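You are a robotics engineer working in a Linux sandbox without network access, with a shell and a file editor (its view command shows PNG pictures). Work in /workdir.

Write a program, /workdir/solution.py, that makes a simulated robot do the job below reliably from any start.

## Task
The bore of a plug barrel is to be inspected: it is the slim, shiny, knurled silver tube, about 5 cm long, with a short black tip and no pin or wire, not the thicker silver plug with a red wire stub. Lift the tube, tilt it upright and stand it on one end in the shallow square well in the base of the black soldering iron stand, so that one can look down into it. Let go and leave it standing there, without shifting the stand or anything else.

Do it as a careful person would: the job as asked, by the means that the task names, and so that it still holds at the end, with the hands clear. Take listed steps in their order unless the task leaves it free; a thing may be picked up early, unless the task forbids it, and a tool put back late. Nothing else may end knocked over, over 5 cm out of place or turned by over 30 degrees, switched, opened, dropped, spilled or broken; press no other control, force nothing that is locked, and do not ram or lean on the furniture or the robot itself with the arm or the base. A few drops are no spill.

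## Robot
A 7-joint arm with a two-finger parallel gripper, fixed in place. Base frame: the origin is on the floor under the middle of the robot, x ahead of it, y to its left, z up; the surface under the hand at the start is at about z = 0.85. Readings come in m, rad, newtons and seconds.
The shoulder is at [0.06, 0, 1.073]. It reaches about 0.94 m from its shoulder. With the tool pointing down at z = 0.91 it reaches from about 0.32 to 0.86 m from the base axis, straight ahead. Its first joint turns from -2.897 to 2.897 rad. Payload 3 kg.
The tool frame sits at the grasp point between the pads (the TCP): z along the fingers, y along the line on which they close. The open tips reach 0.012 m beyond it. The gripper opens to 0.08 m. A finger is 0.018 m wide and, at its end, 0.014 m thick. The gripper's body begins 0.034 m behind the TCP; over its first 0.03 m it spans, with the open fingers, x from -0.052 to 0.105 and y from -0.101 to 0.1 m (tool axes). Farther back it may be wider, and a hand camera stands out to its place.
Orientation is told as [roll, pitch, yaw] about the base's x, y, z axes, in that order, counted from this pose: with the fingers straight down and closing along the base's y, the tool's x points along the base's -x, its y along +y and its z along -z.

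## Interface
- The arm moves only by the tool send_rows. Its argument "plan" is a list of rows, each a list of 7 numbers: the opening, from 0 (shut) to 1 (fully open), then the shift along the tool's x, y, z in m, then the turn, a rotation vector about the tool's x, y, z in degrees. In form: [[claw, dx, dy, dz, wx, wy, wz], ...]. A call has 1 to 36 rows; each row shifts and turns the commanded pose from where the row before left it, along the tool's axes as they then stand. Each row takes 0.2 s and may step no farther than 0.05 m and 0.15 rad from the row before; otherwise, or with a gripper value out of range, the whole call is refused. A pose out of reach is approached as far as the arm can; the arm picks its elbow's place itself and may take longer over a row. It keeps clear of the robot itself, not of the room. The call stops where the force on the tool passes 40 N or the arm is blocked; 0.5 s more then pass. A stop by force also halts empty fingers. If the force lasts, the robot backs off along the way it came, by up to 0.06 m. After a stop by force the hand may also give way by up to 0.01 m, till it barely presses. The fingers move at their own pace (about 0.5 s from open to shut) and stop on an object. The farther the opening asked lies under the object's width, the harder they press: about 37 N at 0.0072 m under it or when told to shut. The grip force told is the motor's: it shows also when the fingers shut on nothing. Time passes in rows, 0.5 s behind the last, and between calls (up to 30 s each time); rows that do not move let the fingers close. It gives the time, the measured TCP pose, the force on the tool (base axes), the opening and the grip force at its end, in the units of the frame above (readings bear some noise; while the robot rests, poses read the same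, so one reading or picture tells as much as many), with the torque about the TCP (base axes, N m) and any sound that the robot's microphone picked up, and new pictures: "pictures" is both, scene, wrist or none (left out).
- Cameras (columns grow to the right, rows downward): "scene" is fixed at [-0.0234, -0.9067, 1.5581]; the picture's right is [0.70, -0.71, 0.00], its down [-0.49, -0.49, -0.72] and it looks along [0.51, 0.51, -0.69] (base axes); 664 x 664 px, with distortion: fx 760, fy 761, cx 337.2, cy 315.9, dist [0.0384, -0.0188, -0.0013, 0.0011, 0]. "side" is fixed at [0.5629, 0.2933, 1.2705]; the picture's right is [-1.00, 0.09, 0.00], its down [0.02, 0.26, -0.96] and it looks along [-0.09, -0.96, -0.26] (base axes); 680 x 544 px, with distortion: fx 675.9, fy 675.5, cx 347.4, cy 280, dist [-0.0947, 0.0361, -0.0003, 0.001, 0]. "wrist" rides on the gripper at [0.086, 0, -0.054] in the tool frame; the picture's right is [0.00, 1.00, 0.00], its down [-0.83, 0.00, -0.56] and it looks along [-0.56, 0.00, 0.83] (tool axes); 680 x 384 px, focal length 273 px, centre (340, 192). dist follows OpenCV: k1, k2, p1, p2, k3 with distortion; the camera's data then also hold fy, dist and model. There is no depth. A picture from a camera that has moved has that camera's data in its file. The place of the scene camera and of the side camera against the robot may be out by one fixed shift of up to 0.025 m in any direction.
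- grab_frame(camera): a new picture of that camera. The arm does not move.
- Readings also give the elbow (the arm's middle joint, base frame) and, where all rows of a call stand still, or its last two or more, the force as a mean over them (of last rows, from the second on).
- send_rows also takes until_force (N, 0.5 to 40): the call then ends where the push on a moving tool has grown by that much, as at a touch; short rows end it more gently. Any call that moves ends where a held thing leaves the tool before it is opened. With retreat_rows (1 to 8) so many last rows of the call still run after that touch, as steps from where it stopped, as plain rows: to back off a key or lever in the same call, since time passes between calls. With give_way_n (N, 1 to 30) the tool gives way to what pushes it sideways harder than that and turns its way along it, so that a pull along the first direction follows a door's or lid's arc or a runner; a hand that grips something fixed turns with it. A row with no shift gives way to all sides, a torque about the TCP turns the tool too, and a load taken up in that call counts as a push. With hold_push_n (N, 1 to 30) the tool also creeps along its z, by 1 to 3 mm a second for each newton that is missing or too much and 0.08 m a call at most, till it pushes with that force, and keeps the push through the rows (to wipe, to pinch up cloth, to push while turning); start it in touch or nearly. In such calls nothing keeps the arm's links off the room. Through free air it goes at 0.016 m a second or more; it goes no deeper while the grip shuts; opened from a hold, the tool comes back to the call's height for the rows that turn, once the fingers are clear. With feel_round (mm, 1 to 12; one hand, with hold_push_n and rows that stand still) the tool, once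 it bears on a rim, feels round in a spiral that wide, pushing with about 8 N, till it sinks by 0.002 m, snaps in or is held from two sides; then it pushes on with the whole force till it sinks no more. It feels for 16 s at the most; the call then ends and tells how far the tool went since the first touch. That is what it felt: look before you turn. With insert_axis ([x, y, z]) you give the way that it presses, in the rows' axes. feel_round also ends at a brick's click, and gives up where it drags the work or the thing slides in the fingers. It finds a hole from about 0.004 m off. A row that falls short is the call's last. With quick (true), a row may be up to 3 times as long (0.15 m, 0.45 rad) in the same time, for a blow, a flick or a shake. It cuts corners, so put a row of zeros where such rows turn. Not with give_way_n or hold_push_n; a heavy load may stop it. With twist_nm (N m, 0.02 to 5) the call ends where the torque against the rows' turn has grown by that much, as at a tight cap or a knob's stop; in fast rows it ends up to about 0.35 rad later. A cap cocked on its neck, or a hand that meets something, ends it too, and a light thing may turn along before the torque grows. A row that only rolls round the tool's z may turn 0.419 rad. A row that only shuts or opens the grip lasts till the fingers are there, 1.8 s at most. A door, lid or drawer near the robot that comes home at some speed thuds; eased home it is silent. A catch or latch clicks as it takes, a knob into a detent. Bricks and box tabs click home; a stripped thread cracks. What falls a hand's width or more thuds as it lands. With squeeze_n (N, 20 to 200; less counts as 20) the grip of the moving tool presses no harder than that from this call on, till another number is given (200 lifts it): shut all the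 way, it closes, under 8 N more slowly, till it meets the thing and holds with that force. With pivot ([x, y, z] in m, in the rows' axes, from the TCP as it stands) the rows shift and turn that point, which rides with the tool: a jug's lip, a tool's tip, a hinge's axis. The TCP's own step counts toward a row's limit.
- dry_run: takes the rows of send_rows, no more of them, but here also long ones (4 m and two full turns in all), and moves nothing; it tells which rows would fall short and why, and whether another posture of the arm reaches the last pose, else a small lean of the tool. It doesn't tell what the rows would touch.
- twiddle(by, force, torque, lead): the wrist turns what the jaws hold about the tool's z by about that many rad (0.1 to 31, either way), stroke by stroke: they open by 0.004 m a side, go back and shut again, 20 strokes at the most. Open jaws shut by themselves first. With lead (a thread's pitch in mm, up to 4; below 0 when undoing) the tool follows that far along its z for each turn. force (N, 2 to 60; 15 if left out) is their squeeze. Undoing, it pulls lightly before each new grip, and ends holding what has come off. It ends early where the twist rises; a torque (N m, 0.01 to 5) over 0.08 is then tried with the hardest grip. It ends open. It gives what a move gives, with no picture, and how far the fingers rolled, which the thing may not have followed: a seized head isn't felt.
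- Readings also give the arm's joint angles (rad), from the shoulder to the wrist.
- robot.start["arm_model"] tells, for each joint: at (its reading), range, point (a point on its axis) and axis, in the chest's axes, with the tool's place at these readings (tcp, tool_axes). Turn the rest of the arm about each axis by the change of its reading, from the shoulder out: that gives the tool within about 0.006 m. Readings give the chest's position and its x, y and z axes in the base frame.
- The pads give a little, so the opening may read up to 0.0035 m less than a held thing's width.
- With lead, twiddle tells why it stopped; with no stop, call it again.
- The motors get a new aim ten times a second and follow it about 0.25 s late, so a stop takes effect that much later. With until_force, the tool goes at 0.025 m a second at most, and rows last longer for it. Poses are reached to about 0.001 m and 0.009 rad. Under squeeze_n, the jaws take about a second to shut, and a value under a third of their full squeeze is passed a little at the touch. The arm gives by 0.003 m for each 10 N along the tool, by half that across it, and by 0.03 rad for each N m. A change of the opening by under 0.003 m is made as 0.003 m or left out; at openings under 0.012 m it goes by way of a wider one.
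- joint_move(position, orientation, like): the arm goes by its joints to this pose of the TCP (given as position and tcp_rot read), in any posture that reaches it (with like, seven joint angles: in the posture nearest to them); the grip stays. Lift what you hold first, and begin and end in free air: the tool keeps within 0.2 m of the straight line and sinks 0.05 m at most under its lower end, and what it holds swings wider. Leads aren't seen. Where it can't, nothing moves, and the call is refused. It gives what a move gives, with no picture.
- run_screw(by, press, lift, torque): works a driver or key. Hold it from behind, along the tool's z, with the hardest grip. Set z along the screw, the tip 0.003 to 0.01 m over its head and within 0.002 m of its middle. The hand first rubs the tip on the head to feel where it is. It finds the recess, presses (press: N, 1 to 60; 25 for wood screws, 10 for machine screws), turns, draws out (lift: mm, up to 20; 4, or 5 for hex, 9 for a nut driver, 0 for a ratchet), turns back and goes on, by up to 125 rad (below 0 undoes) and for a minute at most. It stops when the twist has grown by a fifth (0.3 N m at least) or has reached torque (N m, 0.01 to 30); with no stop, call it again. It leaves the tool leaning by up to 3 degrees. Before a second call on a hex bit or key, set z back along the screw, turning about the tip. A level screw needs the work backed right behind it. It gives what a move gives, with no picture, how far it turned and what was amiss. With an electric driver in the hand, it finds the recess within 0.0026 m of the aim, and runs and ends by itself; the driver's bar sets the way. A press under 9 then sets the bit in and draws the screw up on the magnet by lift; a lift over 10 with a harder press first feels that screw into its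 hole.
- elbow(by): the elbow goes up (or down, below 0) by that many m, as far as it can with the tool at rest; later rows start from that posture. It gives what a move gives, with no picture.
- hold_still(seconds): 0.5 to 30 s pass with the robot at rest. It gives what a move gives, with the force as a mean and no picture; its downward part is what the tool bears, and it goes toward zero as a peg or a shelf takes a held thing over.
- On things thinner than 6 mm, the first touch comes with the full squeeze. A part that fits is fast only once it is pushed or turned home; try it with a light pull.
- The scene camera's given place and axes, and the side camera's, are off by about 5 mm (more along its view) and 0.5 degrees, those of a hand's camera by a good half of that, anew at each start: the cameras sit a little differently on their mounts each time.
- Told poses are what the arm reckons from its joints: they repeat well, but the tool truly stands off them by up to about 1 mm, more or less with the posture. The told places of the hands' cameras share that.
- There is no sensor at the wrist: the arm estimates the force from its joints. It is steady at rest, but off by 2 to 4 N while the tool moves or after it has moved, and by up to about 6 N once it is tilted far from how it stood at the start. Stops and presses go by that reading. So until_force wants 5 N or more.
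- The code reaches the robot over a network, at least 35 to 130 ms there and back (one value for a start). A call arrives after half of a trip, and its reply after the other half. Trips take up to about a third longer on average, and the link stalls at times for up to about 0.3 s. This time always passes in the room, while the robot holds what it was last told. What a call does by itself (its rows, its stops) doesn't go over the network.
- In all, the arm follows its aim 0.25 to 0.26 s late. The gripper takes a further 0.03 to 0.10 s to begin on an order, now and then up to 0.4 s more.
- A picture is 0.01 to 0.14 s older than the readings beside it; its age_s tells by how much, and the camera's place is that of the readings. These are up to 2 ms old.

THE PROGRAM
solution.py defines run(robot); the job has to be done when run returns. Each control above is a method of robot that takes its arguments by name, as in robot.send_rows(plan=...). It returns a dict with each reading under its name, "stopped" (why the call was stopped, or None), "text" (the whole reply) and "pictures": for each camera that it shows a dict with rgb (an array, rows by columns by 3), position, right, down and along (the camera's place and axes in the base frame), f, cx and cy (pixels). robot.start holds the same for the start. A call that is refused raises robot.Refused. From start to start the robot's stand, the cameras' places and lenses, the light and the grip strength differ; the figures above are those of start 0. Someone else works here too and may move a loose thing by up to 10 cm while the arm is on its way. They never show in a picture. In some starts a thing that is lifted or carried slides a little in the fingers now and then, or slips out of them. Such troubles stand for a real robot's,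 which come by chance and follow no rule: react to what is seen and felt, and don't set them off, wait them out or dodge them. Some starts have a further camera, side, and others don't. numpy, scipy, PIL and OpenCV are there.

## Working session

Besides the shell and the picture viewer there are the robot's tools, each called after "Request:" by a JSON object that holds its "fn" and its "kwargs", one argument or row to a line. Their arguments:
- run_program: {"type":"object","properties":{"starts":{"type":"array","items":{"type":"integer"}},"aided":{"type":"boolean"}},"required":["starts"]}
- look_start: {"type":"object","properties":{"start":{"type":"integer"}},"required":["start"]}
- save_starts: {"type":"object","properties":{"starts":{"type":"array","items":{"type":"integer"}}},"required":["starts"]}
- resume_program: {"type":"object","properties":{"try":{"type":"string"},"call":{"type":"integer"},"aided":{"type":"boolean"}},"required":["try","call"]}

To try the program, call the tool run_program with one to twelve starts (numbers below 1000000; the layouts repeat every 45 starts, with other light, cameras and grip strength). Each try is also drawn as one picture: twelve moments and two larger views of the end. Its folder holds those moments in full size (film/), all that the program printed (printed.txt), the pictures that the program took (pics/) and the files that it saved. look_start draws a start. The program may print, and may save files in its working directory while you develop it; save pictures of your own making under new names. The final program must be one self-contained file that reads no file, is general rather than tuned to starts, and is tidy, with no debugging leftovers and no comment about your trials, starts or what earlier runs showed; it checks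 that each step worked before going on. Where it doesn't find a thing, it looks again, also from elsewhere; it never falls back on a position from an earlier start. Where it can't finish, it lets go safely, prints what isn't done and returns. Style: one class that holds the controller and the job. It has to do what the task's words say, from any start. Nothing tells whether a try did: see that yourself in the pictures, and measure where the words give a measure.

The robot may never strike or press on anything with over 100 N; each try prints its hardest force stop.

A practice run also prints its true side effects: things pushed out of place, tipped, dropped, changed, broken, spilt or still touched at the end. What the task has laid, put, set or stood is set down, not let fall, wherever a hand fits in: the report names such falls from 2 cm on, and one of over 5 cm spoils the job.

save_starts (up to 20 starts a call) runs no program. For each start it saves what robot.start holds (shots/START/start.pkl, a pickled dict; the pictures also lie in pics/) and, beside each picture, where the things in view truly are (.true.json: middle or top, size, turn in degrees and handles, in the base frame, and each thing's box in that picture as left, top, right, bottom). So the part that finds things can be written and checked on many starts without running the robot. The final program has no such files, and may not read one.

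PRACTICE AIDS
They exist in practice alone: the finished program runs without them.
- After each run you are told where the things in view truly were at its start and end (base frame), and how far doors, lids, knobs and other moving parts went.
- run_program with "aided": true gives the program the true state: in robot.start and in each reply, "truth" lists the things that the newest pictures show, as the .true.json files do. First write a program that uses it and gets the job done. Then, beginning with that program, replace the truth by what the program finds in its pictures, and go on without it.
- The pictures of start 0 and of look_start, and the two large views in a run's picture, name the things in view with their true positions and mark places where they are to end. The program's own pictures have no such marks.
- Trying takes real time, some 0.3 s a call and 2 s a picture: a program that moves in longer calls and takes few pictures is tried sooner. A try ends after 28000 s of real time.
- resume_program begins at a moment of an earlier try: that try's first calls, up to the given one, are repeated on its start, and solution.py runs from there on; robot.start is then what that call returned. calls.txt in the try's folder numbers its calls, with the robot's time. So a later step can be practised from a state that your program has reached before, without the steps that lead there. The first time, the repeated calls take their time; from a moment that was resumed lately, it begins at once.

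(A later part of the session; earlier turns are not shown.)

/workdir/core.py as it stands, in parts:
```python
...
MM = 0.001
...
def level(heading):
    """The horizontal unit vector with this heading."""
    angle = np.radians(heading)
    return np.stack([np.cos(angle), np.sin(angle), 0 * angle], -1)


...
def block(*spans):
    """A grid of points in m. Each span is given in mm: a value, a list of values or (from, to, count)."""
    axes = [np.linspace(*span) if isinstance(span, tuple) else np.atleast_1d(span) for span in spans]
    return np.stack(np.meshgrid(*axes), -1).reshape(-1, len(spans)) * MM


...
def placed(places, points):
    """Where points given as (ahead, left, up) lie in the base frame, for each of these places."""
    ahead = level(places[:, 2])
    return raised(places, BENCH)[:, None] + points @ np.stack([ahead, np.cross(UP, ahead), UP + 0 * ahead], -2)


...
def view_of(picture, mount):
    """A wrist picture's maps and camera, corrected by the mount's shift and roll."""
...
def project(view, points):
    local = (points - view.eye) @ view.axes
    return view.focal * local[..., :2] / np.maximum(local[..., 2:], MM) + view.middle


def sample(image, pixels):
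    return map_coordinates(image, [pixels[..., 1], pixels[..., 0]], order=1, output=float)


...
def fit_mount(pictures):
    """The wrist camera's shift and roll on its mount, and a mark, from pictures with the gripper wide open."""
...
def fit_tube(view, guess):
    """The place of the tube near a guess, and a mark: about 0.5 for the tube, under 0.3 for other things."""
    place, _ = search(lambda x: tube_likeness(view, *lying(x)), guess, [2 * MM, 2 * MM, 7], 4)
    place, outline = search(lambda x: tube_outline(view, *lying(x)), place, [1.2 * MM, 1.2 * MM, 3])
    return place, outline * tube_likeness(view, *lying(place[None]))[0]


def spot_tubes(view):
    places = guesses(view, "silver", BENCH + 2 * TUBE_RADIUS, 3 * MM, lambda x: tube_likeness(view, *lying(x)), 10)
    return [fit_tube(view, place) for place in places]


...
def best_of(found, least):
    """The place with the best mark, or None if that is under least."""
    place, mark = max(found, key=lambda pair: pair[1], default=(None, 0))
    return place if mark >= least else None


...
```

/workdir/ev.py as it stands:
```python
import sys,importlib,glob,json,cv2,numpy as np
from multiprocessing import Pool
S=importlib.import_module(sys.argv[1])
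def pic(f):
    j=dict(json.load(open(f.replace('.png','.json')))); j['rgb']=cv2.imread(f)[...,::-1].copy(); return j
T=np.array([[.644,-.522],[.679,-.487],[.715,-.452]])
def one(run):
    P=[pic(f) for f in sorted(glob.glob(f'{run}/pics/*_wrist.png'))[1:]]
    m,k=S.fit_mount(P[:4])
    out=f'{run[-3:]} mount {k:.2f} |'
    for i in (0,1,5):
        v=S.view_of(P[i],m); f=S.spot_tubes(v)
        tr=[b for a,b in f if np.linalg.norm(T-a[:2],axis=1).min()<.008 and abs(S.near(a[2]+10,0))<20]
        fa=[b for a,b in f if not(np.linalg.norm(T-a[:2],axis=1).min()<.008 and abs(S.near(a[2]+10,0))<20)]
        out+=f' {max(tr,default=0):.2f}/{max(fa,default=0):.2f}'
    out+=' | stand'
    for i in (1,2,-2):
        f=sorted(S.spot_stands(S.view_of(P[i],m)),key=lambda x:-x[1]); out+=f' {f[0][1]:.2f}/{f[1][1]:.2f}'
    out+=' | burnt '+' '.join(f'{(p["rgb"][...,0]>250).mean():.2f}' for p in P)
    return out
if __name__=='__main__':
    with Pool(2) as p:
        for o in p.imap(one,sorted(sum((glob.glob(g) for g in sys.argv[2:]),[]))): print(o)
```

Request:
{"fn": "run_program", "kwargs": {
  "starts": [9,10,11,12,13,14,15,16],
  "aided": true
}}

```text
start 9: the program ran to its end; ended at 220 s after 125 calls; force stops 0; side effects: none; picture: runs/017_start9/film.png
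truly, at the start (base frame, m): knurled plug barrel middle [0.644, -0.522, 0.857], turned 86.0 degrees; iron stand sponge well top [0.348, -0.738, 0.861], turned 167.0 degrees; new brass piezo disc middle [0.088, -0.626, 0.85], turned -135.0 degrees; small jack plug middle [0.371, -0.489, 0.855], turned -142.0 degrees; mini usb plug middle [0.419, -0.437, 0.854], turned -61.0 degrees; soldering iron cord middle [0.31, -0.68, 0.856]; clear plastic tub middle [0.419, -0.602, 0.879], turned -135.0 degrees; taped red lead middle [0.419, -0.601, 0.862], turned -135.0 degrees; usb plug middle [0.459, -0.36, 0.854], turned 7.0 degrees; brass tip cleaner middle [0.011, -0.732, 0.859], turned -135.0 degrees; tip cleaner tray middle [0.011, -0.732, 0.854], turned -135.0 degrees; recorder power key middle [0.501, -0.477, 0.879], slid to -0.0 (shut 0.0, open 0.001); recorder gain minus key middle [0.505, -0.493, 0.879], slid to -0.0 (shut 0.0, open 0.001); thick black insulation offcut middle [0.469, -0.562, 0.852], turned -135.0 degrees; recorder file key middle [0.512, -0.475, 0.879], slid to -0.0 (shut 0.0, open 0.001)
truly, at the end (base frame, m): knurled plug barrel middle [0.348, -0.737, 0.885], turned -59.0 degrees; iron stand sponge well top [0.348, -0.738, 0.861], turned 167.0 degrees; soldering iron cord middle [0.31, -0.68, 0.856]; soldering iron stand middle [0.39, -0.748, 0.906], turned 167.0 degrees; new brass piezo disc middle [0.088, -0.626, 0.85], turned -135.0 degrees; clear plastic tub middle [0.419, -0.602, 0.879], turned -135.0 degrees; jack plug of the blue cable middle [0.337, -0.883, 0.857], turned -157.0 degrees; taped red lead middle [0.419, -0.601, 0.862], turned -135.0 degrees; string of hot glue middle [0.445, -0.66, 0.851], turned -135.0 degrees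; amplifier gain knob middle [0.113, -0.922, 0.903], turned to 0.0 degrees (shut 0.0, open 270.0); brass tip cleaner middle [0.011, -0.732, 0.859], turned -135.0 degrees; tip cleaner tray middle [0.011, -0.732, 0.854], turned -135.0 degrees; blue microphone cable middle [0.466, -0.77, 0.854]; small jack plug middle [0.371, -0.489, 0.855], turned -142.0 degrees; test amplifier middle [0.095, -0.944, 0.873], turned -135.0 degrees; taped splice middle [0.503, -0.674, 0.853], turned -135.0 degrees
truly, parts that move: recorder power key slides from 0 (shut) to 1 (open) mm: -0 at the start, -0 to -0 on the way, -0 at the end; recorder gain minus key slides from 0 (shut) to 1 (open) mm: -0 at the start, -0 to -0 on the way, -0 at the end; recorder file key slides from 0 (shut) to 1 (open) mm: -0 at the start, -0 to -0 on the way, -0 at the end; pliers arm turns from 0 (shut) to 30 (open) degrees: -0 at the start, -0 to -0 on the way, -0 at the end; top right small parts cabinet drawer slides from 0 (shut) to 125 (open) mm: 0 at the start, 0 to 0 on the way, 0 at the end; middle right small parts cabinet drawer slides from 0 (shut) to 125 (open) mm: 0 at the start, 0 to 0 on the way, 0 at the end; sprung tester contact slides from 0 (shut) to 3 (open) mm: -0 at the start, -0 to -0 on the way, -0 at the end; wire stripper lever turns from 0 (shut) to 11 (open) degrees: -0 at the start, -0 to -0 on the way, -0 at the end
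FAULT lift1
DROP at [0.6254, -0.5196, 0.9026]
Setback: the tube slipped out of the fingers.
Setback: something is in the way of the hand.
Setback: something is in the way of the hand.
Done: the tube stands upright in the well.

start 10: the program ran to its end; ended at 139 s after 81 calls; force stops 0; side effects: none; picture: runs/017_start10/film.png
truly, at the start (base frame, m): knurled plug barrel middle [0.715, -0.452, 0.857], turned 86.0 degrees; iron stand sponge well top [0.419, -0.667, 0.861], turned 167.0 degrees; small jack plug middle [0.442, -0.419, 0.855], turned -141.0 degrees; mini usb plug middle [0.489, -0.366, 0.854], turned -61.0 degrees; usb plug middle [0.53, -0.289, 0.854], turned 7.0 degrees; new brass piezo disc middle [0.159, -0.555, 0.85], turned -135.0 degrees; recorder power key middle [0.571, -0.407, 0.879], slid to -0.0 (shut 0.0, open 0.001); clear plastic tub middle [0.49, -0.531, 0.879], turned -135.0 degrees; recorder gain minus key middle [0.576, -0.422, 0.879], slid to -0.0 (shut 0.0, open 0.001); recorder file key middle [0.583, -0.404, 0.879], slid to -0.0 (shut 0.0, open 0.001); small clear bag middle [0.566, -0.349, 0.85], its own corners [[0.577, -0.292, 0.85], [0.51, -0.362, 0.85], [0.555, -0.405, 0.85], [0.621, -0.335, 0.85]], 100% lying open
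truly, at the end (base frame, m): knurled plug barrel middle [0.419, -0.669, 0.885], turned 167.0 degrees; iron stand sponge well top [0.419, -0.667, 0.861], turned 167.0 degrees; soldering iron cord middle [0.381, -0.609, 0.856]; soldering iron stand middle [0.461, -0.677, 0.906], turned 167.0 degrees; new brass piezo disc middle [0.159, -0.555, 0.85], turned -135.0 degrees; clear plastic tub middle [0.49, -0.531, 0.879], turned -135.0 degrees; jack plug of the blue cable middle [0.408, -0.812, 0.857], turned -157.0 degrees; taped red lead middle [0.49, -0.53, 0.862], turned -135.0 degrees; string of hot glue middle [0.516, -0.589, 0.851], turned -135.0 degrees; brass tip cleaner middle [0.081, -0.661, 0.859], turned -135.0 degrees; tip cleaner tray middle [0.081, -0.661, 0.854], turned -135.0 degrees; blue microphone cable middle [0.537, -0.699, 0.854]; test amplifier middle [0.166, -0.873, 0.873], turned -135.0 degrees; small jack plug middle [0.442, -0.419, 0.855], turned -141.0 degrees; taped splice middle [0.574, -0.603, 0.853], turned -135.0 degrees; twin lead middle [0.554, -0.524, 0.852]
truly, parts that move: recorder power key slides from 0 (shut) to 1 (open) mm: -0 at the start, -0 to -0 on the way, -0 at the end; recorder gain minus key slides from 0 (shut) to 1 (open) mm: -0 at the start, -0 to -0 on the way, -0 at the end; recorder file key slides from 0 (shut) to 1 (open) mm: -0 at the start, -0 to -0 on the way, -0 at the end; recorder erase key slides from 0 (shut) to 1 (open) mm: -0 at the start, -0 to -0 on the way, -0 at the end; recorder mark key slides from 0 (shut) to 1 (open) mm: -0 at the start, -0 to -0 on the way, -0 at the end; recorder gain plus key slides from 0 (shut) to 1 (open) mm: -0 at the start, -0 to -0 on the way, -0 at the end; recorder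 play key slides from 0 (shut) to 1 (open) mm: -0 at the start, -0 to -0 on the way, -0 at the end; recorder stop key slides from 0 (shut) to 1 (open) mm: -0 at the start, -0 to -0 on the way, -0 at the end
FAULT lift1
DROP at [0.6969, -0.4485, 0.884]
Setback: the tube slipped out of the fingers.
Done: the tube stands upright in the well.

start 11: the program ran to its end; ended at 254 s after 143 calls; force stops 0; side effects: none; picture: runs/017_start11/film.png
truly, at the start (base frame, m): knurled plug barrel middle [0.679, -0.487, 0.857], turned 86.0 degrees; iron stand sponge well top [0.384, -0.703, 0.861], turned 167.0 degrees; new brass piezo disc middle [0.124, -0.59, 0.85], turned -135.0 degrees; brass tip cleaner middle [0.046, -0.696, 0.859], turned -135.0 degrees; tip cleaner tray middle [0.046, -0.696, 0.854], turned -135.0 degrees; spool of solder middle [0.014, -0.806, 0.864], turned -135.0 degrees; amplifier power key middle [0.128, -0.865, 0.895], slid to -0.0 (shut 0.0, open 0.001); soldering iron cord middle [0.345, -0.645, 0.856]
truly, at the end (base frame, m): knurled plug barrel middle [0.383, -0.703, 0.885], turned 31.0 degrees; iron stand sponge well top [0.384, -0.703, 0.861], turned 167.0 degrees; soldering iron cord middle [0.345, -0.645, 0.856]; soldering iron stand middle [0.425, -0.712, 0.906], turned 167.0 degrees; new brass piezo disc middle [0.124, -0.59, 0.85], turned -135.0 degrees; clear plastic tub middle [0.454, -0.567, 0.879], turned -135.0 degrees; jack plug of the blue cable middle [0.373, -0.847, 0.857], turned -107.0 degrees; taped red lead middle [0.455, -0.565, 0.862], turned -135.0 degrees; string of hot glue middle [0.481, -0.625, 0.851], turned -135.0 degrees; amplifier gain knob middle [0.149, -0.887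, 0.903], turned to 0.0 degrees (shut 0.0, open 270.0); brass tip cleaner middle [0.046, -0.696, 0.859], turned -135.0 degrees; tip cleaner tray middle [0.046, -0.696, 0.854], turned -135.0 degrees; blue microphone cable middle [0.502, -0.734, 0.854]; small jack plug middle [0.406, -0.454, 0.855], turned -142.0 degrees; test amplifier middle [0.131, -0.909, 0.873], turned -135.0 degrees; taped splice middle [0.539, -0.639, 0.853], turned -135.0 degrees
truly, parts that move: amplifier power key slides from 0 (shut) to 1 (open) mm: -0 at the start, -0 to -0 on the way, -0 at the end; pliers arm turns from 0 (shut) to 30 (open) degrees: -0 at the start, -0 to -0 on the way, -0 at the end; wire stripper lever turns from 0 (shut) to 11 (open) degrees: -0 at the start, -0 to -0 on the way, -0 at the end; top right small parts cabinet drawer slides from 0 (shut) to 125 (open) mm: 0 at the start, 0 to 0 on the way, 0 at the end; middle right small parts cabinet drawer slides from 0 (shut) to 125 (open) mm: 0 at the start, 0 to 0 on the way, 0 at the end; sprung tester contact slides from 0 (shut) to 3 (open) mm: -0 at the start, -0 to -0 on the way, -0 at the end; recorder mark key slides from 0 (shut) to 1 (open) mm: -0 at the start, -0 to -0 on the way, -0 at the end; recorder file key slides from 0 (shut) to 1 (open) mm: -0 at the start, -0 to -0 on the way, -0 at the end
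FAULT carry
DROP at [0.5521, -0.4824, 0.9395]
Setback: the tube slipped out of the fingers.
Setback: the arm did not get through (out of reach).
Setback: the arm did not get through (out of reach).
Setback: the arm did not get through (out of reach).
Done: the tube stands upright in the well.

start 12: the program ran to its end; ended at 212 s after 123 calls; force stops 0; side effects: none; picture: runs/017_start12/film.png
truly, at the start (base frame, m): knurled plug barrel middle [0.644, -0.522, 0.857], turned 86.0 degrees; iron stand sponge well top [0.348, -0.738, 0.861], turned 167.0 degrees; usb plug middle [0.459, -0.36, 0.854], turned 7.0 degrees; pliers arm middle [0.577, -0.311, 0.854], turned to -0.0 degrees (shut 0.0, open 30.0); usb lead middle [0.533, -0.377, 0.853]; long-nose pliers middle [0.605, -0.316, 0.854], turned -135.0 degrees; small clear bag middle [0.495, -0.419, 0.85], its own corners [[0.506, -0.363, 0.85], [0.44, -0.433, 0.85], [0.485, -0.476, 0.85], [0.551, -0.406, 0.85]], 100% lying open; mini usb plug middle [0.419, -0.437, 0.854], turned -61.0 degrees; soldering iron middle [0.598, -0.337, 0.871], turned 92.0 degrees; recorder power key middle [0.501, -0.477, 0.879], slid to -0.0 (shut 0.0, open 0.001); recorder file key middle [0.512, -0.475, 0.879], slid to -0.0 (shut 0.0, open 0.001); recorder mark key middle [0.524, -0.472, 0.879], slid to -0.0 (shut 0.0, open 0.001); recorder erase key middle [0.536, -0.469, 0.88], slid to -0.0 (shut 0.0, open 0.001); ferrite bead middle [0.572, -0.428, 0.858], turned -94.0 degrees; recorder gain minus key middle [0.505, -0.493, 0.879], slid to -0.0 (shut 0.0, open 0.001); pocket audio recorder middle [0.519, -0.476, 0.866], turned 13.0 degrees
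truly, at the end (base frame, m): knurled plug barrel middle [0.633, -0.515, 0.857], turned -109.0 degrees; iron stand sponge well top [0.348, -0.738, 0.861], turned 167.0 degrees; microphone capsule middle [0.599, -0.533, 0.863], turned -133.0 degrees; recorder play key middle [0.542, -0.507, 0.88], slid to -0.0 (shut 0.0, open 0.001); xlr plug middle [0.64, -0.487, 0.858], turned 136.0 degrees; thick black insulation offcut middle [0.607, -0.492, 0.852], turned -165.0 degrees; recorder stop key middle [0.527, -0.51, 0.879], slid to -0.0 (shut 0.0, open 0.001); recorder erase key middle [0.536, -0.469, 0.88], slid to -0.0 (shut 0.0, open 0.001); thick black insulation offcut middle [0.607, -0.554, 0.852], turned -135.0 degrees; recorder mark key middle [0.524, -0.472, 0.879], slid to -0.0 (shut 0.0, open 0.001); recorder gain plus key middle [0.515, -0.49, 0.879], slid to -0.0 (shut 0.0, open 0.001); recorder record key middle [0.512, -0.514, 0.879], slid to -0.0 (shut 0.0, open 0.001); recorder file key middle [0.512, -0.475, 0.879], slid to -0.0 (shut 0.0, open 0.001); thick black insulation offcut middle [0.586, -0.575, 0.852], turned -135.0 degrees; bare jack plug middle [0.555, -0.449, 0.855], turned -90.0 degrees; recorder gain minus key middle [0.505, -0.493, 0.879], slid to -0.0 (shut 0.0, open 0.001)
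truly, parts that move: pliers arm turns from 0 (shut) to 30 (open) degrees: -0 at the start, -0 to -0 on the way, -0 at the end; recorder power key slides from 0 (shut) to 1 (open) mm: -0 at the start, -0 to -0 on the way, -0 at the end; recorder file key slides from 0 (shut) to 1 (open) mm: -0 at the start, -0 to -0 on the way, -0 at the end; recorder mark key slides from 0 (shut) to 1 (open) mm: -0 at the start, -0 to -0 on the way, -0 at the end; recorder erase key slides from 0 (shut) to 1 (open) mm: -0 at the start, -0 to -0 on the way, -0 at the end; recorder gain minus key slides from 0 (shut) to 1 (open) mm: -0 at the start, -0 to -0 on the way, -0 at the end; sprung tester contact slides from 0 (shut) to 3 (open) mm: -0 at the start, -0 to -0 on the way, -0 at the end; wire stripper lever turns from 0 (shut) to 11 (open) degrees: -0 at the start, -0 to -0 on the way, -0 at the end
FAULT lift1
DROP at [0.6242, -0.5192, 0.9209]
Setback: the tube slipped out of the fingers.
Setback: something is in the way of the hand.
Setback: something is in the way of the hand.
Setback: something is in the way of the hand.
Setback: something is in the way of the hand.
Not done: the tube is not standing in the well.

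start 13: the program ran to its end; ended at 215 s after 121 calls; force stops 0; side effects: none; picture: runs/017_start13/film.png
truly, at the start (base frame, m): knurled plug barrel middle [0.715, -0.452, 0.857], turned 86.0 degrees; iron stand sponge well top [0.419, -0.667, 0.861], turned 167.0 degrees; small jack plug middle [0.442, -0.419, 0.855], turned -142.0 degrees; mini usb plug middle [0.489, -0.366, 0.854], turned -61.0 degrees; new brass piezo disc middle [0.159, -0.555, 0.85], turned -135.0 degrees; clear plastic tub middle [0.49, -0.531, 0.879], turned -135.0 degrees; soldering iron cord middle [0.38, -0.609, 0.856]; taped red lead middle [0.49, -0.53, 0.862], turned -135.0 degrees; usb plug middle [0.53, -0.289, 0.854], turned 7.0 degrees; recorder power key middle [0.571, -0.407, 0.879], slid to -0.0 (shut 0.0, open 0.001); recorder gain minus key middle [0.575, -0.422, 0.879], slid to -0.0 (shut 0.0, open 0.001); recorder file key middle [0.583, -0.404, 0.879], slid to -0.0 (shut 0.0, open 0.001); recorder gain plus key middle [0.586, -0.42, 0.879], slid to -0.0 (shut 0.0, open 0.001); recorder record key middle [0.582, -0.443, 0.879], slid to -0.0 (shut 0.0, open 0.001); thick black insulation offcut middle [0.54, -0.491, 0.852], turned -135.0 degrees; rubber band seam middle [0.552, -0.465, 0.851], turned -109.0 degrees
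truly, at the end (base frame, m): knurled plug barrel middle [0.718, -0.451, 0.857], turned -118.0 degrees; iron stand sponge well top [0.419, -0.667, 0.861], turned 167.0 degrees; microphone capsule middle [0.671, -0.462, 0.863], turned -135.0 degrees; xlr plug middle [0.709, -0.413, 0.858], turned 136.0 degrees; thick black insulation offcut middle [0.685, -0.441, 0.852], turned -133.0 degrees; recorder play key middle [0.613, -0.436, 0.88], slid to -0.0 (shut 0.0, open 0.001); thick black insulation offcut middle [0.678, -0.483, 0.852], turned -135.0 degrees; recorder stop key middle [0.597, -0.44, 0.879], slid to -0.0 (shut 0.0, open 0.001); recorder erase key middle [0.606, -0.399, 0.88], slid to -0.0 (shut 0.0, open 0.001); cross-head screwdriver middle [0.825, -0.42, 0.861], turned -3.0 degrees; thick black insulation offcut middle [0.657, -0.505, 0.852], turned -135.0 degrees; recorder mark key middle [0.595, -0.401, 0.879], slid to -0.0 (shut 0.0, open 0.001); round contact microphone middle [0.709, -0.528, 0.854], turned -69.0 degrees; recorder gain plus key middle [0.586, -0.42, 0.879], slid to -0.0 (shut 0.0, open 0.001); recorder record key middle [0.582, -0.443, 0.879], slid to -0.0 (shut 0.0, open 0.001); bare jack plug middle [0.626, -0.378, 0.855], turned -90.0 degrees
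truly, parts that move: recorder power key slides from 0 (shut) to 1 (open) mm: -0 at the start, -0 to -0 on the way, -0 at the end; recorder gain minus key slides from 0 (shut) to 1 (open) mm: -0 at the start, -0 to -0 on the way, -0 at the end; recorder file key slides from 0 (shut) to 1 (open) mm: -0 at the start, -0 to -0 on the way, -0 at the end; recorder gain plus key slides from 0 (shut) to 1 (open) mm: -0 at the start, -0 to -0 on the way, -0 at the end; recorder record key slides from 0 (shut) to 1 (open) mm: -0 at the start, -0 to -0 on the way, -0 at the end; pliers arm turns from 0 (shut) to 30 (open) degrees: -0 at the start, -0 to -0 on the way, -0 at the end; wire stripper lever turns from 0 (shut) to 11 (open) degrees: -0 at the start, -0 to -0 on the way, -0 at the end; sprung tester contact slides from 0 (shut) to 3 (open) mm: -0 at the start, -0 to -0 on the way, -0 at the end
FAULT lift1
DROP at [0.6956, -0.4486, 0.8833]
Setback: the tube slipped out of the fingers.
Setback: something is in the way of the hand.
Setback: something is in the way of the hand.
Setback: something is in the way of the hand.
Setback: the tube is no longer where it was.
Not done: the tube is not standing in the well.

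start 14: the program ran to its end; ended at 153 s after 82 calls; force stops 0; side effects: offcut black was pushed out of place; picture: runs/017_start14/film.png
truly, at the start (base frame, m): knurled plug barrel middle [0.679, -0.487, 0.857], turned 86.0 degrees; iron stand sponge well top [0.384, -0.703, 0.861], turned 167.0 degrees; usb plug middle [0.495, -0.324, 0.854], turned 7.0 degrees; pliers arm middle [0.612, -0.275, 0.854], turned to -0.0 degrees (shut 0.0, open 30.0); mini usb plug middle [0.454, -0.401, 0.854], turned -61.0 degrees; usb lead middle [0.569, -0.342, 0.853]
truly, at the end (base frame, m): knurled plug barrel middle [0.384, -0.702, 0.885], turned -103.0 degrees; iron stand sponge well top [0.384, -0.703, 0.861], turned 167.0 degrees; soldering iron cord middle [0.345, -0.645, 0.856]; soldering iron stand middle [0.425, -0.712, 0.906], turned 167.0 degrees; new brass piezo disc middle [0.124, -0.59, 0.85], turned -135.0 degrees; clear plastic tub middle [0.454, -0.567, 0.879], turned -135.0 degrees; jack plug of the blue cable middle [0.372, -0.847, 0.857], turned -157.0 degrees; taped red lead middle [0.454, -0.566, 0.862], turned -135.0 degrees; string of hot glue middle [0.481, -0.625, 0.851], turned -135.0 degrees; amplifier gain knob middle [0.148, -0.887, 0.903], turned to 0.0 degrees (shut 0.0, open 270.0); brass tip cleaner middle [0.046, -0.697, 0.859], turned -135.0 degrees; tip cleaner tray middle [0.046, -0.697, 0.854], turned -135.0 degrees; blue microphone cable middle [0.501, -0.735, 0.854]; small jack plug middle [0.406, -0.454, 0.855], turned -142.0 degrees; test amplifier middle [0.131, -0.909, 0.873], turned -135.0 degrees; taped splice middle [0.538, -0.639, 0.853], turned -135.0 degrees
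truly, parts that move: pliers arm turns from 0 (shut) to 30 (open) degrees: -0 at the start, -0 to -0 on the way, -0 at the end; recorder erase key slides from 0 (shut) to 1 (open) mm: -0 at the start, -0 to -0 on the way, -0 at the end; recorder mark key slides from 0 (shut) to 1 (open) mm: -0 at the start, -0 to -0 on the way, -0 at the end; recorder file key slides from 0 (shut) to 1 (open) mm: -0 at the start, -0 to -0 on the way, -0 at the end; recorder power key slides from 0 (shut) to 1 (open) mm: -0 at the start, -0 to -0 on the way, -0 at the end; recorder gain plus key slides from 0 (shut) to 1 (open) mm: -0 at the start, -0 to -0 on the way, -0 at the end; recorder gain minus key slides from 0 (shut) to 1 (open) mm: -0 at the start, -0 to -0 on the way, -0 at the end; recorder play key slides from 0 (shut) to 1 (open) mm: -0 at the start, -0 to -0 on the way, -0 at the end
FAULT carry
DROP at [0.5513, -0.4817, 0.9401]
Setback: the tube slipped out of the fingers.
Done: the tube stands upright in the well.

start 15: the program ran to its end; ended at 200 s after 121 calls; force stops 0; side effects: offcut black was pushed out of place; picture: runs/017_start15/film.png
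truly, at the start (base frame, m): knurled plug barrel middle [0.644, -0.522, 0.857], turned 86.0 degrees; iron stand sponge well top [0.348, -0.738, 0.861], turned 167.0 degrees; new brass piezo disc middle [0.088, -0.626, 0.85], turned -135.0 degrees; small jack plug middle [0.371, -0.489, 0.855], turned -142.0 degrees; mini usb plug middle [0.419, -0.437, 0.854], turned -61.0 degrees; usb plug middle [0.459, -0.36, 0.854], turned 7.0 degrees
truly, at the end (base frame, m): knurled plug barrel middle [0.626, -0.528, 0.857], turned 53.0 degrees; iron stand sponge well top [0.348, -0.738, 0.861], turned 167.0 degrees; microphone capsule middle [0.599, -0.534, 0.863], turned -135.0 degrees; recorder play key middle [0.542, -0.507, 0.88], slid to -0.0 (shut 0.0, open 0.001); xlr plug middle [0.639, -0.486, 0.858], turned 136.0 degrees; recorder stop key middle [0.527, -0.51, 0.879], slid to -0.0 (shut 0.0, open 0.001); thick black insulation offcut middle [0.608, -0.49, 0.852], turned 49.0 degrees; recorder erase key middle [0.536, -0.469, 0.88], slid to -0.0 (shut 0.0, open 0.001); thick black insulation offcut middle [0.607, -0.554, 0.852], turned -135.0 degrees; recorder mark key middle [0.524, -0.472, 0.879], slid to -0.0 (shut 0.0, open 0.001); recorder gain plus key middle [0.515, -0.49, 0.879], slid to -0.0 (shut 0.0, open 0.001); recorder record key middle [0.512, -0.514, 0.879], slid to -0.0 (shut 0.0, open 0.001); thick black insulation offcut middle [0.586, -0.575, 0.852], turned -135.0 degrees; recorder file key middle [0.512, -0.475, 0.879], slid to -0.0 (shut 0.0, open 0.001); recorder gain minus key middle [0.505, -0.493, 0.879], slid to -0.0 (shut 0.0, open 0.001); bare jack plug middle [0.555, -0.449, 0.855], turned -90.0 degrees
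truly, parts that move: recorder erase key slides from 0 (shut) to 1 (open) mm: -0 at the start, -0 to -0 on the way, -0 at the end; recorder mark key slides from 0 (shut) to 1 (open) mm: -0 at the start, -0 to -0 on the way, -0 at the end; recorder file key slides from 0 (shut) to 1 (open) mm: -0 at the start, -0 to -0 on the way, -0 at the end; recorder power key slides from 0 (shut) to 1 (open) mm: -0 at the start, -0 to -0 on the way, -0 at the end; recorder gain plus key slides from 0 (shut) to 1 (open) mm: -0 at the start, -0 to -0 on the way, -0 at the end; pliers arm turns from 0 (shut) to 30 (open) degrees: -0 at the start, -0 to -0 on the way, -0 at the end; recorder play key slides from 0 (shut) to 1 (open) mm: -0 at the start, -0 to -0 on the way, -0 at the end; recorder gain minus key slides from 0 (shut) to 1 (open) mm: -0 at the start, -0 to -0 on the way, -0 at the end
FAULT lift1
DROP at [0.6253, -0.5179, 0.9024]
Setback: the tube slipped out of the fingers.
Setback: something is in the way of the hand.
Setback: something is in the way of the hand.
Setback: something is in the way of the hand.
Setback: the tube is no longer where it was.
Not done: the tube is not standing in the well.

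start 16: the program ran to its end; ended at 219 s after 137 calls; force stops 0; side effects: none; picture: runs/017_start16/film.png
truly, at the start (base frame, m): knurled plug barrel middle [0.715, -0.452, 0.857], turned 86.0 degrees; iron stand sponge well top [0.419, -0.667, 0.861], turned 167.0 degrees; usb plug middle [0.53, -0.289, 0.854], turned 7.0 degrees; pliers arm middle [0.647, -0.24, 0.854], turned to -0.0 degrees (shut 0.0, open 30.0); mini usb plug middle [0.489, -0.366, 0.854], turned -61.0 degrees; usb lead middle [0.604, -0.306, 0.853]; small clear bag middle [0.566, -0.349, 0.85], its own corners [[0.577, -0.292, 0.85], [0.51, -0.362, 0.85], [0.555, -0.405, 0.85], [0.621, -0.335, 0.85]], 100% lying open; long-nose pliers middle [0.676, -0.245, 0.854], turned -135.0 degrees; soldering iron middle [0.668, -0.266, 0.871], turned 92.0 degrees; small jack plug middle [0.442, -0.419, 0.855], turned -141.0 degrees; recorder gain minus key middle [0.576, -0.422, 0.879], slid to -0.0 (shut 0.0, open 0.001); ferrite bead middle [0.643, -0.357, 0.858], turned -94.0 degrees; pocket audio recorder middle [0.59, -0.405, 0.866], turned 13.0 degrees; recorder gain plus key middle [0.586, -0.42, 0.879], slid to -0.0 (shut 0.0, open 0.001); usb lead end middle [0.571, -0.407, 0.854]; bare jack plug middle [0.626, -0.378, 0.855], turned -90.0 degrees
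truly, at the end (base frame, m): knurled plug barrel middle [0.561, -0.537, 0.857], turned -154.0 degrees; iron stand sponge well top [0.419, -0.667, 0.861], turned 167.0 degrees; clear plastic tub middle [0.489, -0.532, 0.879], turned -135.0 degrees; twin lead middle [0.554, -0.524, 0.852]; thick black insulation offcut middle [0.539, -0.538, 0.852], turned -127.0 degrees; thick black insulation offcut middle [0.537, -0.516, 0.852], turned -132.0 degrees; white insulation offcut middle [0.542, -0.497, 0.852], turned -135.0 degrees; recorder record key middle [0.582, -0.443, 0.879], slid to -0.0 (shut 0.0, open 0.001); copper strand tuft middle [0.589, -0.511, 0.85], turned -135.0 degrees; thick black insulation offcut middle [0.54, -0.491, 0.852], turned -135.0 degrees; taped red lead middle [0.489, -0.531, 0.862], turned -135.0 degrees; recorder stop key middle [0.598, -0.44, 0.879], slid to -0.0 (shut 0.0, open 0.001); black phono plug middle [0.598, -0.463, 0.856], turned -3.0 degrees; rubber band seam middle [0.553, -0.465, 0.851], turned -109.0 degrees; taped splice middle [0.574, -0.603, 0.853], turned -135.0 degrees; recorder play key middle [0.613, -0.436, 0.88], slid to -0.0 (shut 0.0, open 0.001)
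truly, parts that move: pliers arm turns from 0 (shut) to 30 (open) degrees: -0 at the start, -0 to -0 on the way, -0 at the end; recorder gain minus key slides from 0 (shut) to 1 (open) mm: -0 at the start, -0 to -0 on the way, -0 at the end; recorder gain plus key slides from 0 (shut) to 1 (open) mm: -0 at the start, -0 to -0 on the way, -0 at the end; sprung tester contact slides from 0 (shut) to 3 (open) mm: -0 at the start, -0 to -0 on the way, -0 at the end; wire stripper lever turns from 0 (shut) to 11 (open) degrees: -0 at the start, -0 to -0 on the way, -0 at the end; recorder erase key slides from 0 (shut) to 1 (open) mm: -0 at the start, -0 to -0 on the way, -0 at the end; recorder mark key slides from 0 (shut) to 1 (open) mm: -0 at the start, -0 to -0 on the way, -0 at the end; recorder file key slides from 0 (shut) to 1 (open) mm: -0 at the start, -0 to -0 on the way, -0 at the end
FAULT carry
DROP at [0.6249, -0.4536, 0.9393]
Setback: the tube slipped out of the fingers.
Setback: something is in the way of the hand.
Setback: the tube is no longer where it was.
Setback: the tube is no longer where it was.
Setback: the tube is no longer where it was.
Not done: the tube is not standing in the well.
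```

```bash
cd /workdir && for s in 11 12 13 15 16; do echo == $s; grep -E "DROP|see_tube|stopped|OOR|dry" runs/017_start$s/log.txt | grep -v "lay_down\|stand_in_well" | sed 's/stopped in row.*/STOP/; s/w=.*\] \(OOR\)/\1/; s/rest<picture<look<//; s/w=0.0[0-9]* //' | cut -c1-150 | tail -n +2; done; python3 - <<'E'
import glob,cv2,numpy as np
ims=[]
for s in (12,13,15,16):
    f=sorted(glob.glob(f'runs/017_start{s}/pics/*_wrist.png'))
    for g in f[-2:]:
        im=cv2.imread(g)[70:330,190:490]; cv2.putText(im,str(s),(5,20),0,0.7,(0,255,255),2); ims.append(im)
cv2.imwrite('v/drop.png',np.vstack([np.hstack(ims[0::2]),np.hstack(ims[1::2])]))
E
```

```text
== 11
20 t=35.9 see_tube p=[0.6615, -0.4845, 0.9156] r=[-0.1, 0.0, -10.2] F=[1.7, -0.9, 3.2]  T[0.679, -0.487, 0.857] tilt 90 yaw 86.0 
DROP at [0.5521, -0.4824, 0.9395]
44 t=85.5 travel<inspect<find_tube p=[0.6519, -0.534, 0.9899] r=[-0.3, 0.1, 54.0] OOR  
47 dry 'would fall short: row 4, 7, 10 (row 4: the arm is stretched; short by 0.014 m and 0.122 rad; no clear posture reaches the last pose from here;
48 dry 'every row is in reach'
49 t=89.9 go<pick_from_above p=[0.6466, -0.5447, 0.9899] r=[-0.7, 1.3, 68.8] OOR  
63 t=117.2 travel<inspect<find_tube p=[0.6188, -0.5676, 0.9895] r=[0.0, 0.4, 37.6] OOR  
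66 dry 'would fall short: row 5, 8, 10, 12 (row 5: the arm is stretched; short by 0.006 m and 0.052 rad; no clear posture reaches the last pose from h
67 dry 'every row is in reach'
68 t=121.5 go<pick_from_above p=[0.6209, -0.5689, 0.99] r=[-0.5, 1.4, 54.0] OOR  
82 t=148.7 travel<inspect<find_tube p=[0.62, -0.5673, 0.9906] r=[-0.2, 0.3, 43.1] OOR  
85 dry 'would fall short: row 4, 7, 9, 11 (row 4: the arm is stretched; short by 0.011 m and 0.122 rad; no clear posture reaches the last pose from he
86 dry 'every row is in reach'
87 t=153.0 go<pick_from_above p=[0.6219, -0.5686, 0.9893] r=[-0.6, 1.1, 54.8] OOR  
101 t=180.6 travel<inspect<find_tube p=[0.6181, -0.568, 0.9896] r=[-0.1, 0.2, 38.1] OOR  
104 dry 'would fall short: row 12 (row 12: the arm is stretched; short by 0.006 m and 0.052 rad; no clear posture reaches the last pose from here; it 
105 dry 'every row is in reach'
108 t=191.3 see_tube p=[0.633, -0.5736, 0.9151] r=[-1.1, 5.9, 122.1] F=[-0.8, -1.5, 1.0]  T[0.628, -0.573, 0.857] tilt 90 yaw 27.0 
110 t=196.9 lower<descend<take<pick_from_above p=[0.6295, -0.5774, 0.8724] r=[-1.6, 6.0, 117.1] F=[-0.4, -0.1, 3.9] STOP
124 t=223.0 see_tube p=[0.2862, -0.395, 0.9151] r=[0.0, 0.2, -137.3] F=[0.2, -2.0, 1.0]  T[0.274, -0.405, 0.857] tilt 90 yaw 132.0 
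== 12
19 t=32.5 see_tube p=[0.6249, -0.5197, 0.9159] r=[0.2, 0.1, -9.8] F=[-0.5, 0.6, 0.9]  T[0.644, -0.522, 0.857] tilt 90 yaw 86.0 
21 t=38.6 lower<descend<take<pick_from_above p=[0.6244, -0.5191, 0.8655] r=[-0.1, -0.2, -9.8] F=[-3.2, 0.7, 1.2] STOP
DROP at [0.6242, -0.5192, 0.9209]
41 dry 'every row is in reach'
44 t=78.6 see_tube p=[0.6167, -0.5107, 0.9151] r=[0.1, -0.4, -18.9] F=[0.1, 0.8, 1.4]  T[0.633, -0.515, 0.857] tilt 90 yaw -109.0 
46 t=82.8 lower<descend<take<pick_from_above p=[0.6175, -0.511, 0.8887] r=[0.1, 0.1, -18.9] F=[-1.0, 0.0, 0.5] STOP
47 t=84.1 lower<descend<take<pick_from_above p=[0.6174, -0.5112, 0.8886] r=[0.0, 0.2, -18.9] F=[0.5, 1.3, 3.0] STOP
65 dry 'every row is in reach'
68 t=119.8 see_tube p=[0.6124, -0.5091, 0.915] r=[-0.2, 0.0, -18.9] F=[-0.4, 1.2, -0.7]  T[0.633, -0.515, 0.857] tilt 90 yaw -109.0 
70 t=124.1 lower<descend<take<pick_from_above p=[0.6125, -0.5092, 0.8885] r=[0.2, 0.0, -18.9] F=[-0.6, 0.7, 0.2] STOP
71 t=125.5 lower<descend<take<pick_from_above p=[0.6124, -0.5095, 0.8885] r=[0.0, -0.2, -18.9] F=[-1.0, 1.2, 1.1] STOP
89 dry 'every row is in reach'
92 t=160.9 see_tube p=[0.6278, -0.5139, 0.9156] r=[0.2, 0.0, -18.7] F=[-0.8, 2.0, -0.7]  T[0.633, -0.515, 0.857] tilt 90 yaw -109.0 
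94 t=165.9 lower<descend<take<pick_from_above p=[0.6284, -0.5144, 0.8799] r=[-0.2, 0.0, -19.2] F=[-1.1, -0.6, 0.8] STOP
95 t=167.2 lower<descend<take<pick_from_above p=[0.6283, -0.5145, 0.8797] r=[0.0, -0.1, -19.1] F=[-0.7, 0.7, 2.3] STOP
113 dry 'every row is in reach'
116 t=204.0 see_tube p=[0.6147, -0.5094, 0.9151] r=[-0.3, 0.0, -18.5] F=[-0.7, 2.3, 0.8]  T[0.633, -0.515, 0.857] tilt 90 yaw -109.0 
118 t=208.4 lower<descend<take<pick_from_above p=[0.6145, -0.5103, 0.8886] r=[0.1, 0.0, -19.1] F=[-1.8, 0.8, 2.1] STOP
119 t=209.7 lower<descend<take<pick_from_above p=[0.6146, -0.5101, 0.8885] r=[0.0, 0.0, -19.1] F=[-1.0, 2.2, 2.1] STOP
== 13
19 t=34.1 see_tube p=[0.6961, -0.4497, 0.9152] r=[0.2, 0.0, -9.7] F=[0.1, -0.9, 1.3]  T[0.715, -0.452, 0.857] tilt 90 yaw 86.0 
DROP at [0.6956, -0.4486, 0.8833]
41 dry 'every row is in reach'
44 t=81.3 see_tube p=[0.7032, -0.4439, 0.9151] r=[0.3, 0.2, -28.1] F=[-0.2, -1.3, 2.3]  T[0.718, -0.451, 0.857] tilt 90 yaw -118.0 
46 t=86.1 lower<descend<take<pick_from_above p=[0.7037, -0.4434, 0.8818] r=[-0.2, -0.2, -28.1] F=[0.8, -2.3, 3.0] STOP
47 t=87.5 lower<descend<take<pick_from_above p=[0.7038, -0.4439, 0.8818] r=[-0.2, -0.2, -27.9] F=[0.6, -1.6, 2.6] STOP
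65 dry 'every row is in reach'
68 t=122.4 see_tube p=[0.6987, -0.4422, 0.9147] r=[0.1, 0.1, -27.6] F=[-0.3, 0.2, 0.7]  T[0.718, -0.451, 0.857] tilt 90 yaw -118.0 
70 t=126.7 lower<descend<take<pick_from_above p=[0.6993, -0.4415, 0.8865] r=[0.1, 0.2, -27.6] F=[0.9, -1.5, 0.3] STOP
71 t=128.1 lower<descend<take<pick_from_above p=[0.6992, -0.4417, 0.8865] r=[-0.1, 0.0, -27.6] F=[0.2, -0.6, -0.2] STOP
89 dry 'every row is in reach'
92 t=167.4 see_tube p=[0.7133, -0.4493, 0.9147] r=[0.0, 0.1, -27.8] F=[-0.6, -1.2, 2.0]  T[0.718, -0.451, 0.857] tilt 90 yaw -118.0 
94 t=172.3 lower<descend<take<pick_from_above p=[0.7141, -0.4493, 0.8814] r=[0.1, 0.1, -27.8] F=[-1.0, -1.2, 1.7] STOP
95 t=173.7 lower<descend<take<pick_from_above p=[0.7142, -0.4493, 0.8814] r=[0.1, 0.1, -27.8] F=[-1.5, -1.6, 1.3] STOP
113 dry 'every row is in reach'
117 t=213.8 see_tube p=[0.7012, -0.4427, 0.9149] r=[0.1, 0.1, 151.9] F=[0.4, -0.1, 2.1]  T[0.718, -0.451, 0.857] tilt 90 yaw -118.0 
== 15
19 t=33.4 see_tube p=[0.6261, -0.5189, 0.915] r=[-0.1, 0.2, -9.8] F=[-0.8, -0.9, 0.4]  T[0.644, -0.522, 0.857] tilt 90 yaw 86.0 
DROP at [0.6253, -0.5179, 0.9024]
41 dry 'every row is in reach'
44 t=77.5 see_tube p=[0.6131, -0.5174, 0.9146] r=[-0.2, 0.0, -37.0] F=[-0.4, 0.6, 0.7]  T[0.626, -0.528, 0.857] tilt 90 yaw 53.0 
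46 t=81.7 lower<descend<take<pick_from_above p=[0.6137, -0.5185, 0.8886] r=[-0.2, 0.0, -36.5] F=[0.3, 1.2, 0.8] STOP
47 t=82.9 lower<descend<take<pick_from_above p=[0.6133, -0.5185, 0.8885] r=[-0.2, 0.0, -36.5] F=[0.4, 1.7, 1.5] STOP
65 dry 'every row is in reach'
68 t=115.8 see_tube p=[0.6092, -0.5144, 0.9149] r=[-0.2, 0.2, -37.0] F=[-1.5, 0.7, 0.5]  T[0.626, -0.528, 0.857] tilt 90 yaw 53.0 
70 t=120.1 lower<descend<take<pick_from_above p=[0.609, -0.5151, 0.8888] r=[-0.1, -0.3, -36.9] F=[-0.8, 0.5, 2.3] STOP
71 t=121.5 lower<descend<take<pick_from_above p=[0.609, -0.5155, 0.8887] r=[-0.4, -0.6, -37.0] F=[-1.3, 0.5, 2.4] STOP
89 dry 'every row is in reach'
92 t=154.3 see_tube p=[0.6226, -0.5243, 0.9148] r=[-0.3, 0.3, -37.2] F=[-1.8, -0.6, -0.4]  T[0.626, -0.528, 0.857] tilt 90 yaw 53.0 
94 t=158.4 lower<descend<take<pick_from_above p=[0.6228, -0.5246, 0.8888] r=[-0.2, -0.2, -37.2] F=[-1.2, 1.2, 1.5] STOP
95 t=159.7 lower<descend<take<pick_from_above p=[0.6223, -0.5245, 0.8887] r=[-0.5, -0.3, -37.2] F=[-0.9, 1.2, 1.9] STOP
113 dry 'every row is in reach'
117 t=198.9 see_tube p=[0.6104, -0.5161, 0.9154] r=[0.4, -0.2, 143.6] F=[-1.1, 1.0, -0.6]  T[0.626, -0.528, 0.857] tilt 90 yaw 53.0 
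== 16
19 t=32.0 see_tube p=[0.6961, -0.4488, 0.9146] r=[0.2, -0.1, -9.6] F=[-0.1, -0.8, -0.4]  T[0.715, -0.452, 0.857] tilt 90 yaw 86.0 
DROP at [0.6249, -0.4536, 0.9393]
46 dry 'every row is in reach'
49 t=87.8 see_tube p=[0.5525, -0.5204, 0.9171] r=[0.1, 0.0, -63.8] F=[1.5, 0.1, 2.9]  T[0.561, -0.537, 0.857] tilt 90 yaw -154.0 
51 t=90.0 lower<descend<take<pick_from_above p=[0.553, -0.5205, 0.9164] r=[0.0, -0.3, -64.1] F=[1.1, 0.4, 3.7] STOP
52 t=91.5 lower<descend<take<pick_from_above p=[0.5531, -0.5203, 0.916] r=[-0.2, -0.7, -64.1] F=[-0.1, 0.2, 4.1] STOP
78 dry 'every row is in reach'
80 t=135.3 lower<descend<pick_from_above p=[0.5532, -0.5219, 0.9187] r=[-0.1, -0.1, -64.6] F=[-0.2, 0.5, 1.2] STOP
82 t=136.8 see_tube p=[0.5537, -0.5225, 0.917] r=[-0.1, -0.2, -64.6] F=[0.4, 2.0, 4.3]  T[0.561, -0.537, 0.857] tilt 90 yaw -154.0 
104 dry 'every row is in reach'
106 t=176.2 lower<descend<pick_from_above p=[0.551, -0.5175, 0.9195] r=[0.1, 0.0, -63.7] F=[-0.1, 0.2, 0.7] STOP
108 t=177.7 see_tube p=[0.5508, -0.518, 0.917] r=[0.1, -0.1, -64.2] F=[0.7, 0.0, 4.2]  T[0.561, -0.537, 0.857] tilt 90 yaw -154.0 
130 dry 'every row is in reach'
133 t=217.9 see_tube p=[0.5591, -0.5321, 0.9166] r=[0.1, 0.1, -63.4] F=[1.4, -0.5, 3.3]  T[0.561, -0.537, 0.857] tilt 90 yaw -154.0 
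```

View /workdir/v/drop.png

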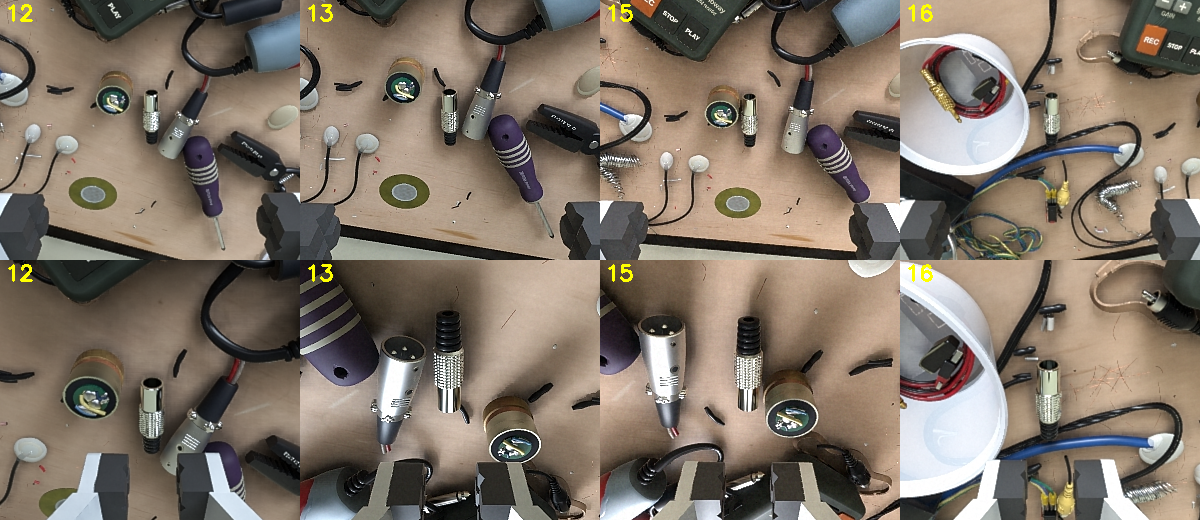

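```bash
cd /workdir && cat > t.py <<'E'
import sys; sys.argv=['x','core']
import core as S, numpy as np, glob, cv2
from ev import pic
from core import *
np.set_printoptions(precision=2,suppress=True,linewidth=200)
G=[(-18,0),(-20.5,0),(-15.5,0),(-11,0),(-4,0),(4,0),(14,0),(0,90)]
def block_(view,place,along,turn):
    half=(23.8 if turn==90 else 7)+1.75
    pts=block((-9,9,10),np.r_[np.linspace(half+1,half+14,8),-np.linspace(half+1,half+14,8)].tolist(),0)
    pl=np.r_[place[:2]+along*MM*level(place[2])[:2],place[2]+turn]
    return 1-(sample(view.maps['wood'],project(view,placed(pl[None],pts)))>0.3).mean()
print(G)
for run,i in [(f'013_start{s}',5) for s in (101,102,103,104,105,106,107,108,109,110,111)]+[(f'017_start{s}',-2) for s in (12,13,15,16)]:
    P=[pic(f) for f in sorted(glob.glob(f'runs/{run}/pics/*_wrist.png'))[1:]]
    m,k=fit_mount(P[:4]); v=view_of(P[i],m); pl=best_of(spot_tubes(v),0.2)
    print(run,np.array([block_(v,pl,*g) for g in G]), 'hover mark %.2f'%fit_tube(view_of(P[i+1],m),pl)[1])
E
python3 t.py
```

```text
[(-18, 0), (-20.5, 0), (-15.5, 0), (-11, 0), (-4, 0), (4, 0), (14, 0), (0, 90)]
013_start101 [0.32 0.38 0.24 0.13 0.04 0.18 0.4  0.26] hover mark 0.43
013_start102 [0.27 0.32 0.21 0.11 0.02 0.13 0.37 0.22] hover mark 0.50
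013_start103 [0.28 0.34 0.22 0.11 0.02 0.19 0.43 0.27] hover mark 0.47
013_start104 [0.27 0.33 0.21 0.09 0.01 0.12 0.37 0.2 ] hover mark 0.38
013_start105 [0.26 0.31 0.19 0.11 0.03 0.16 0.39 0.22] hover mark 0.47
013_start106 [0.21 0.27 0.18 0.11 0.01 0.12 0.36 0.25] hover mark 0.52
013_start107 [0.29 0.37 0.24 0.12 0.04 0.17 0.4  0.2 ] hover mark 0.39
013_start108 [0.26 0.32 0.19 0.11 0.03 0.15 0.39 0.25] hover mark 0.44
013_start109 [0.26 0.31 0.2  0.11 0.03 0.14 0.38 0.24] hover mark 0.52
013_start110 [0.26 0.3  0.21 0.09 0.03 0.16 0.4  0.2 ] hover mark 0.48
013_start111 [0.3  0.37 0.24 0.13 0.03 0.18 0.43 0.22] hover mark 0.37
017_start12 [0.18 0.2  0.21 0.19 0.14 0.12 0.24 0.17] hover mark 0.49
017_start13 [0.11 0.08 0.11 0.16 0.24 0.38 0.44 0.14] hover mark 0.31
017_start15 [0.33 0.31 0.34 0.36 0.43 0.34 0.1  0.09] hover mark 0.28
017_start16 [0.22 0.25 0.2  0.22 0.24 0.18 0.22 0.41] hover mark 0.12
```

```bash
cd /workdir && cat > t.py <<'E'
import sys; sys.argv=['x','core']
import core as S, numpy as np, glob, cv2, lib
from ev import pic
from core import *
ims=[]
for run,i in [('013_start103',5),('013_start103',6),('017_start12',-2),('017_start13',-2)]:
    P=[pic(f) for f in sorted(glob.glob(f'runs/{run}/pics/*_wrist.png'))[1:]]
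    m,k=fit_mount(P[:4]); v=view_of(P[i],m); pl=best_of(spot_tubes(v),0.2)
    res=0.25e-3; n=160
    a=np.arange(-n,n)*res
    A,B=np.meshgrid(a,a)
    pts=np.stack([B,A,0*A],-1).reshape(-1,3)
    uv=project(v,placed(pl[None],pts))[0].reshape(2*n,2*n,2).astype(np.float32)
    im=cv2.remap(np.ascontiguousarray(v.rgb[...,::-1]),uv[...,0],uv[...,1],cv2.INTER_CUBIC)
    for al,c in ((-18,(0,255,0)),(-4,(0,255,255))):
        for s in (1,-1):
            cv2.rectangle(im,(int(n+s*8.75*4),int(n+(al-9)*4)),(int(n+s*22.75*4),int(n+(al+9)*4)),c,1)
    ims.append(im)
cv2.imwrite('v/foot.png',np.hstack(ims))
E
python3 t.py; grep -n "SLEEVE\|-18\|0.019\|0.018" collect1.py old_collector.py | head
```

```text
collect1.py:56:    B=np.array(b['centre'])*[1,1,0]; W=np.array(w['top'])*[1,1,0]; by=b['yaw']-94; wy=w['yaw']-180
collect1.py:68:    a.go(B-0.0187*hd(by)+0.93*Z,tool(by)); tb('above')
collect1.py:69:    G=B-0.0187*hd(by)
old_collector.py:56:    B=np.array(b['centre'])*[1,1,0]; W=np.array(w['top'])*[1,1,0]; by=b['yaw']-94; wy=w['yaw']-180
old_collector.py:68:    a.go(B-0.0187*hd(by)+0.93*Z,tool(by)); tb('above')
old_collector.py:69:    G=B-0.0187*hd(by)
```

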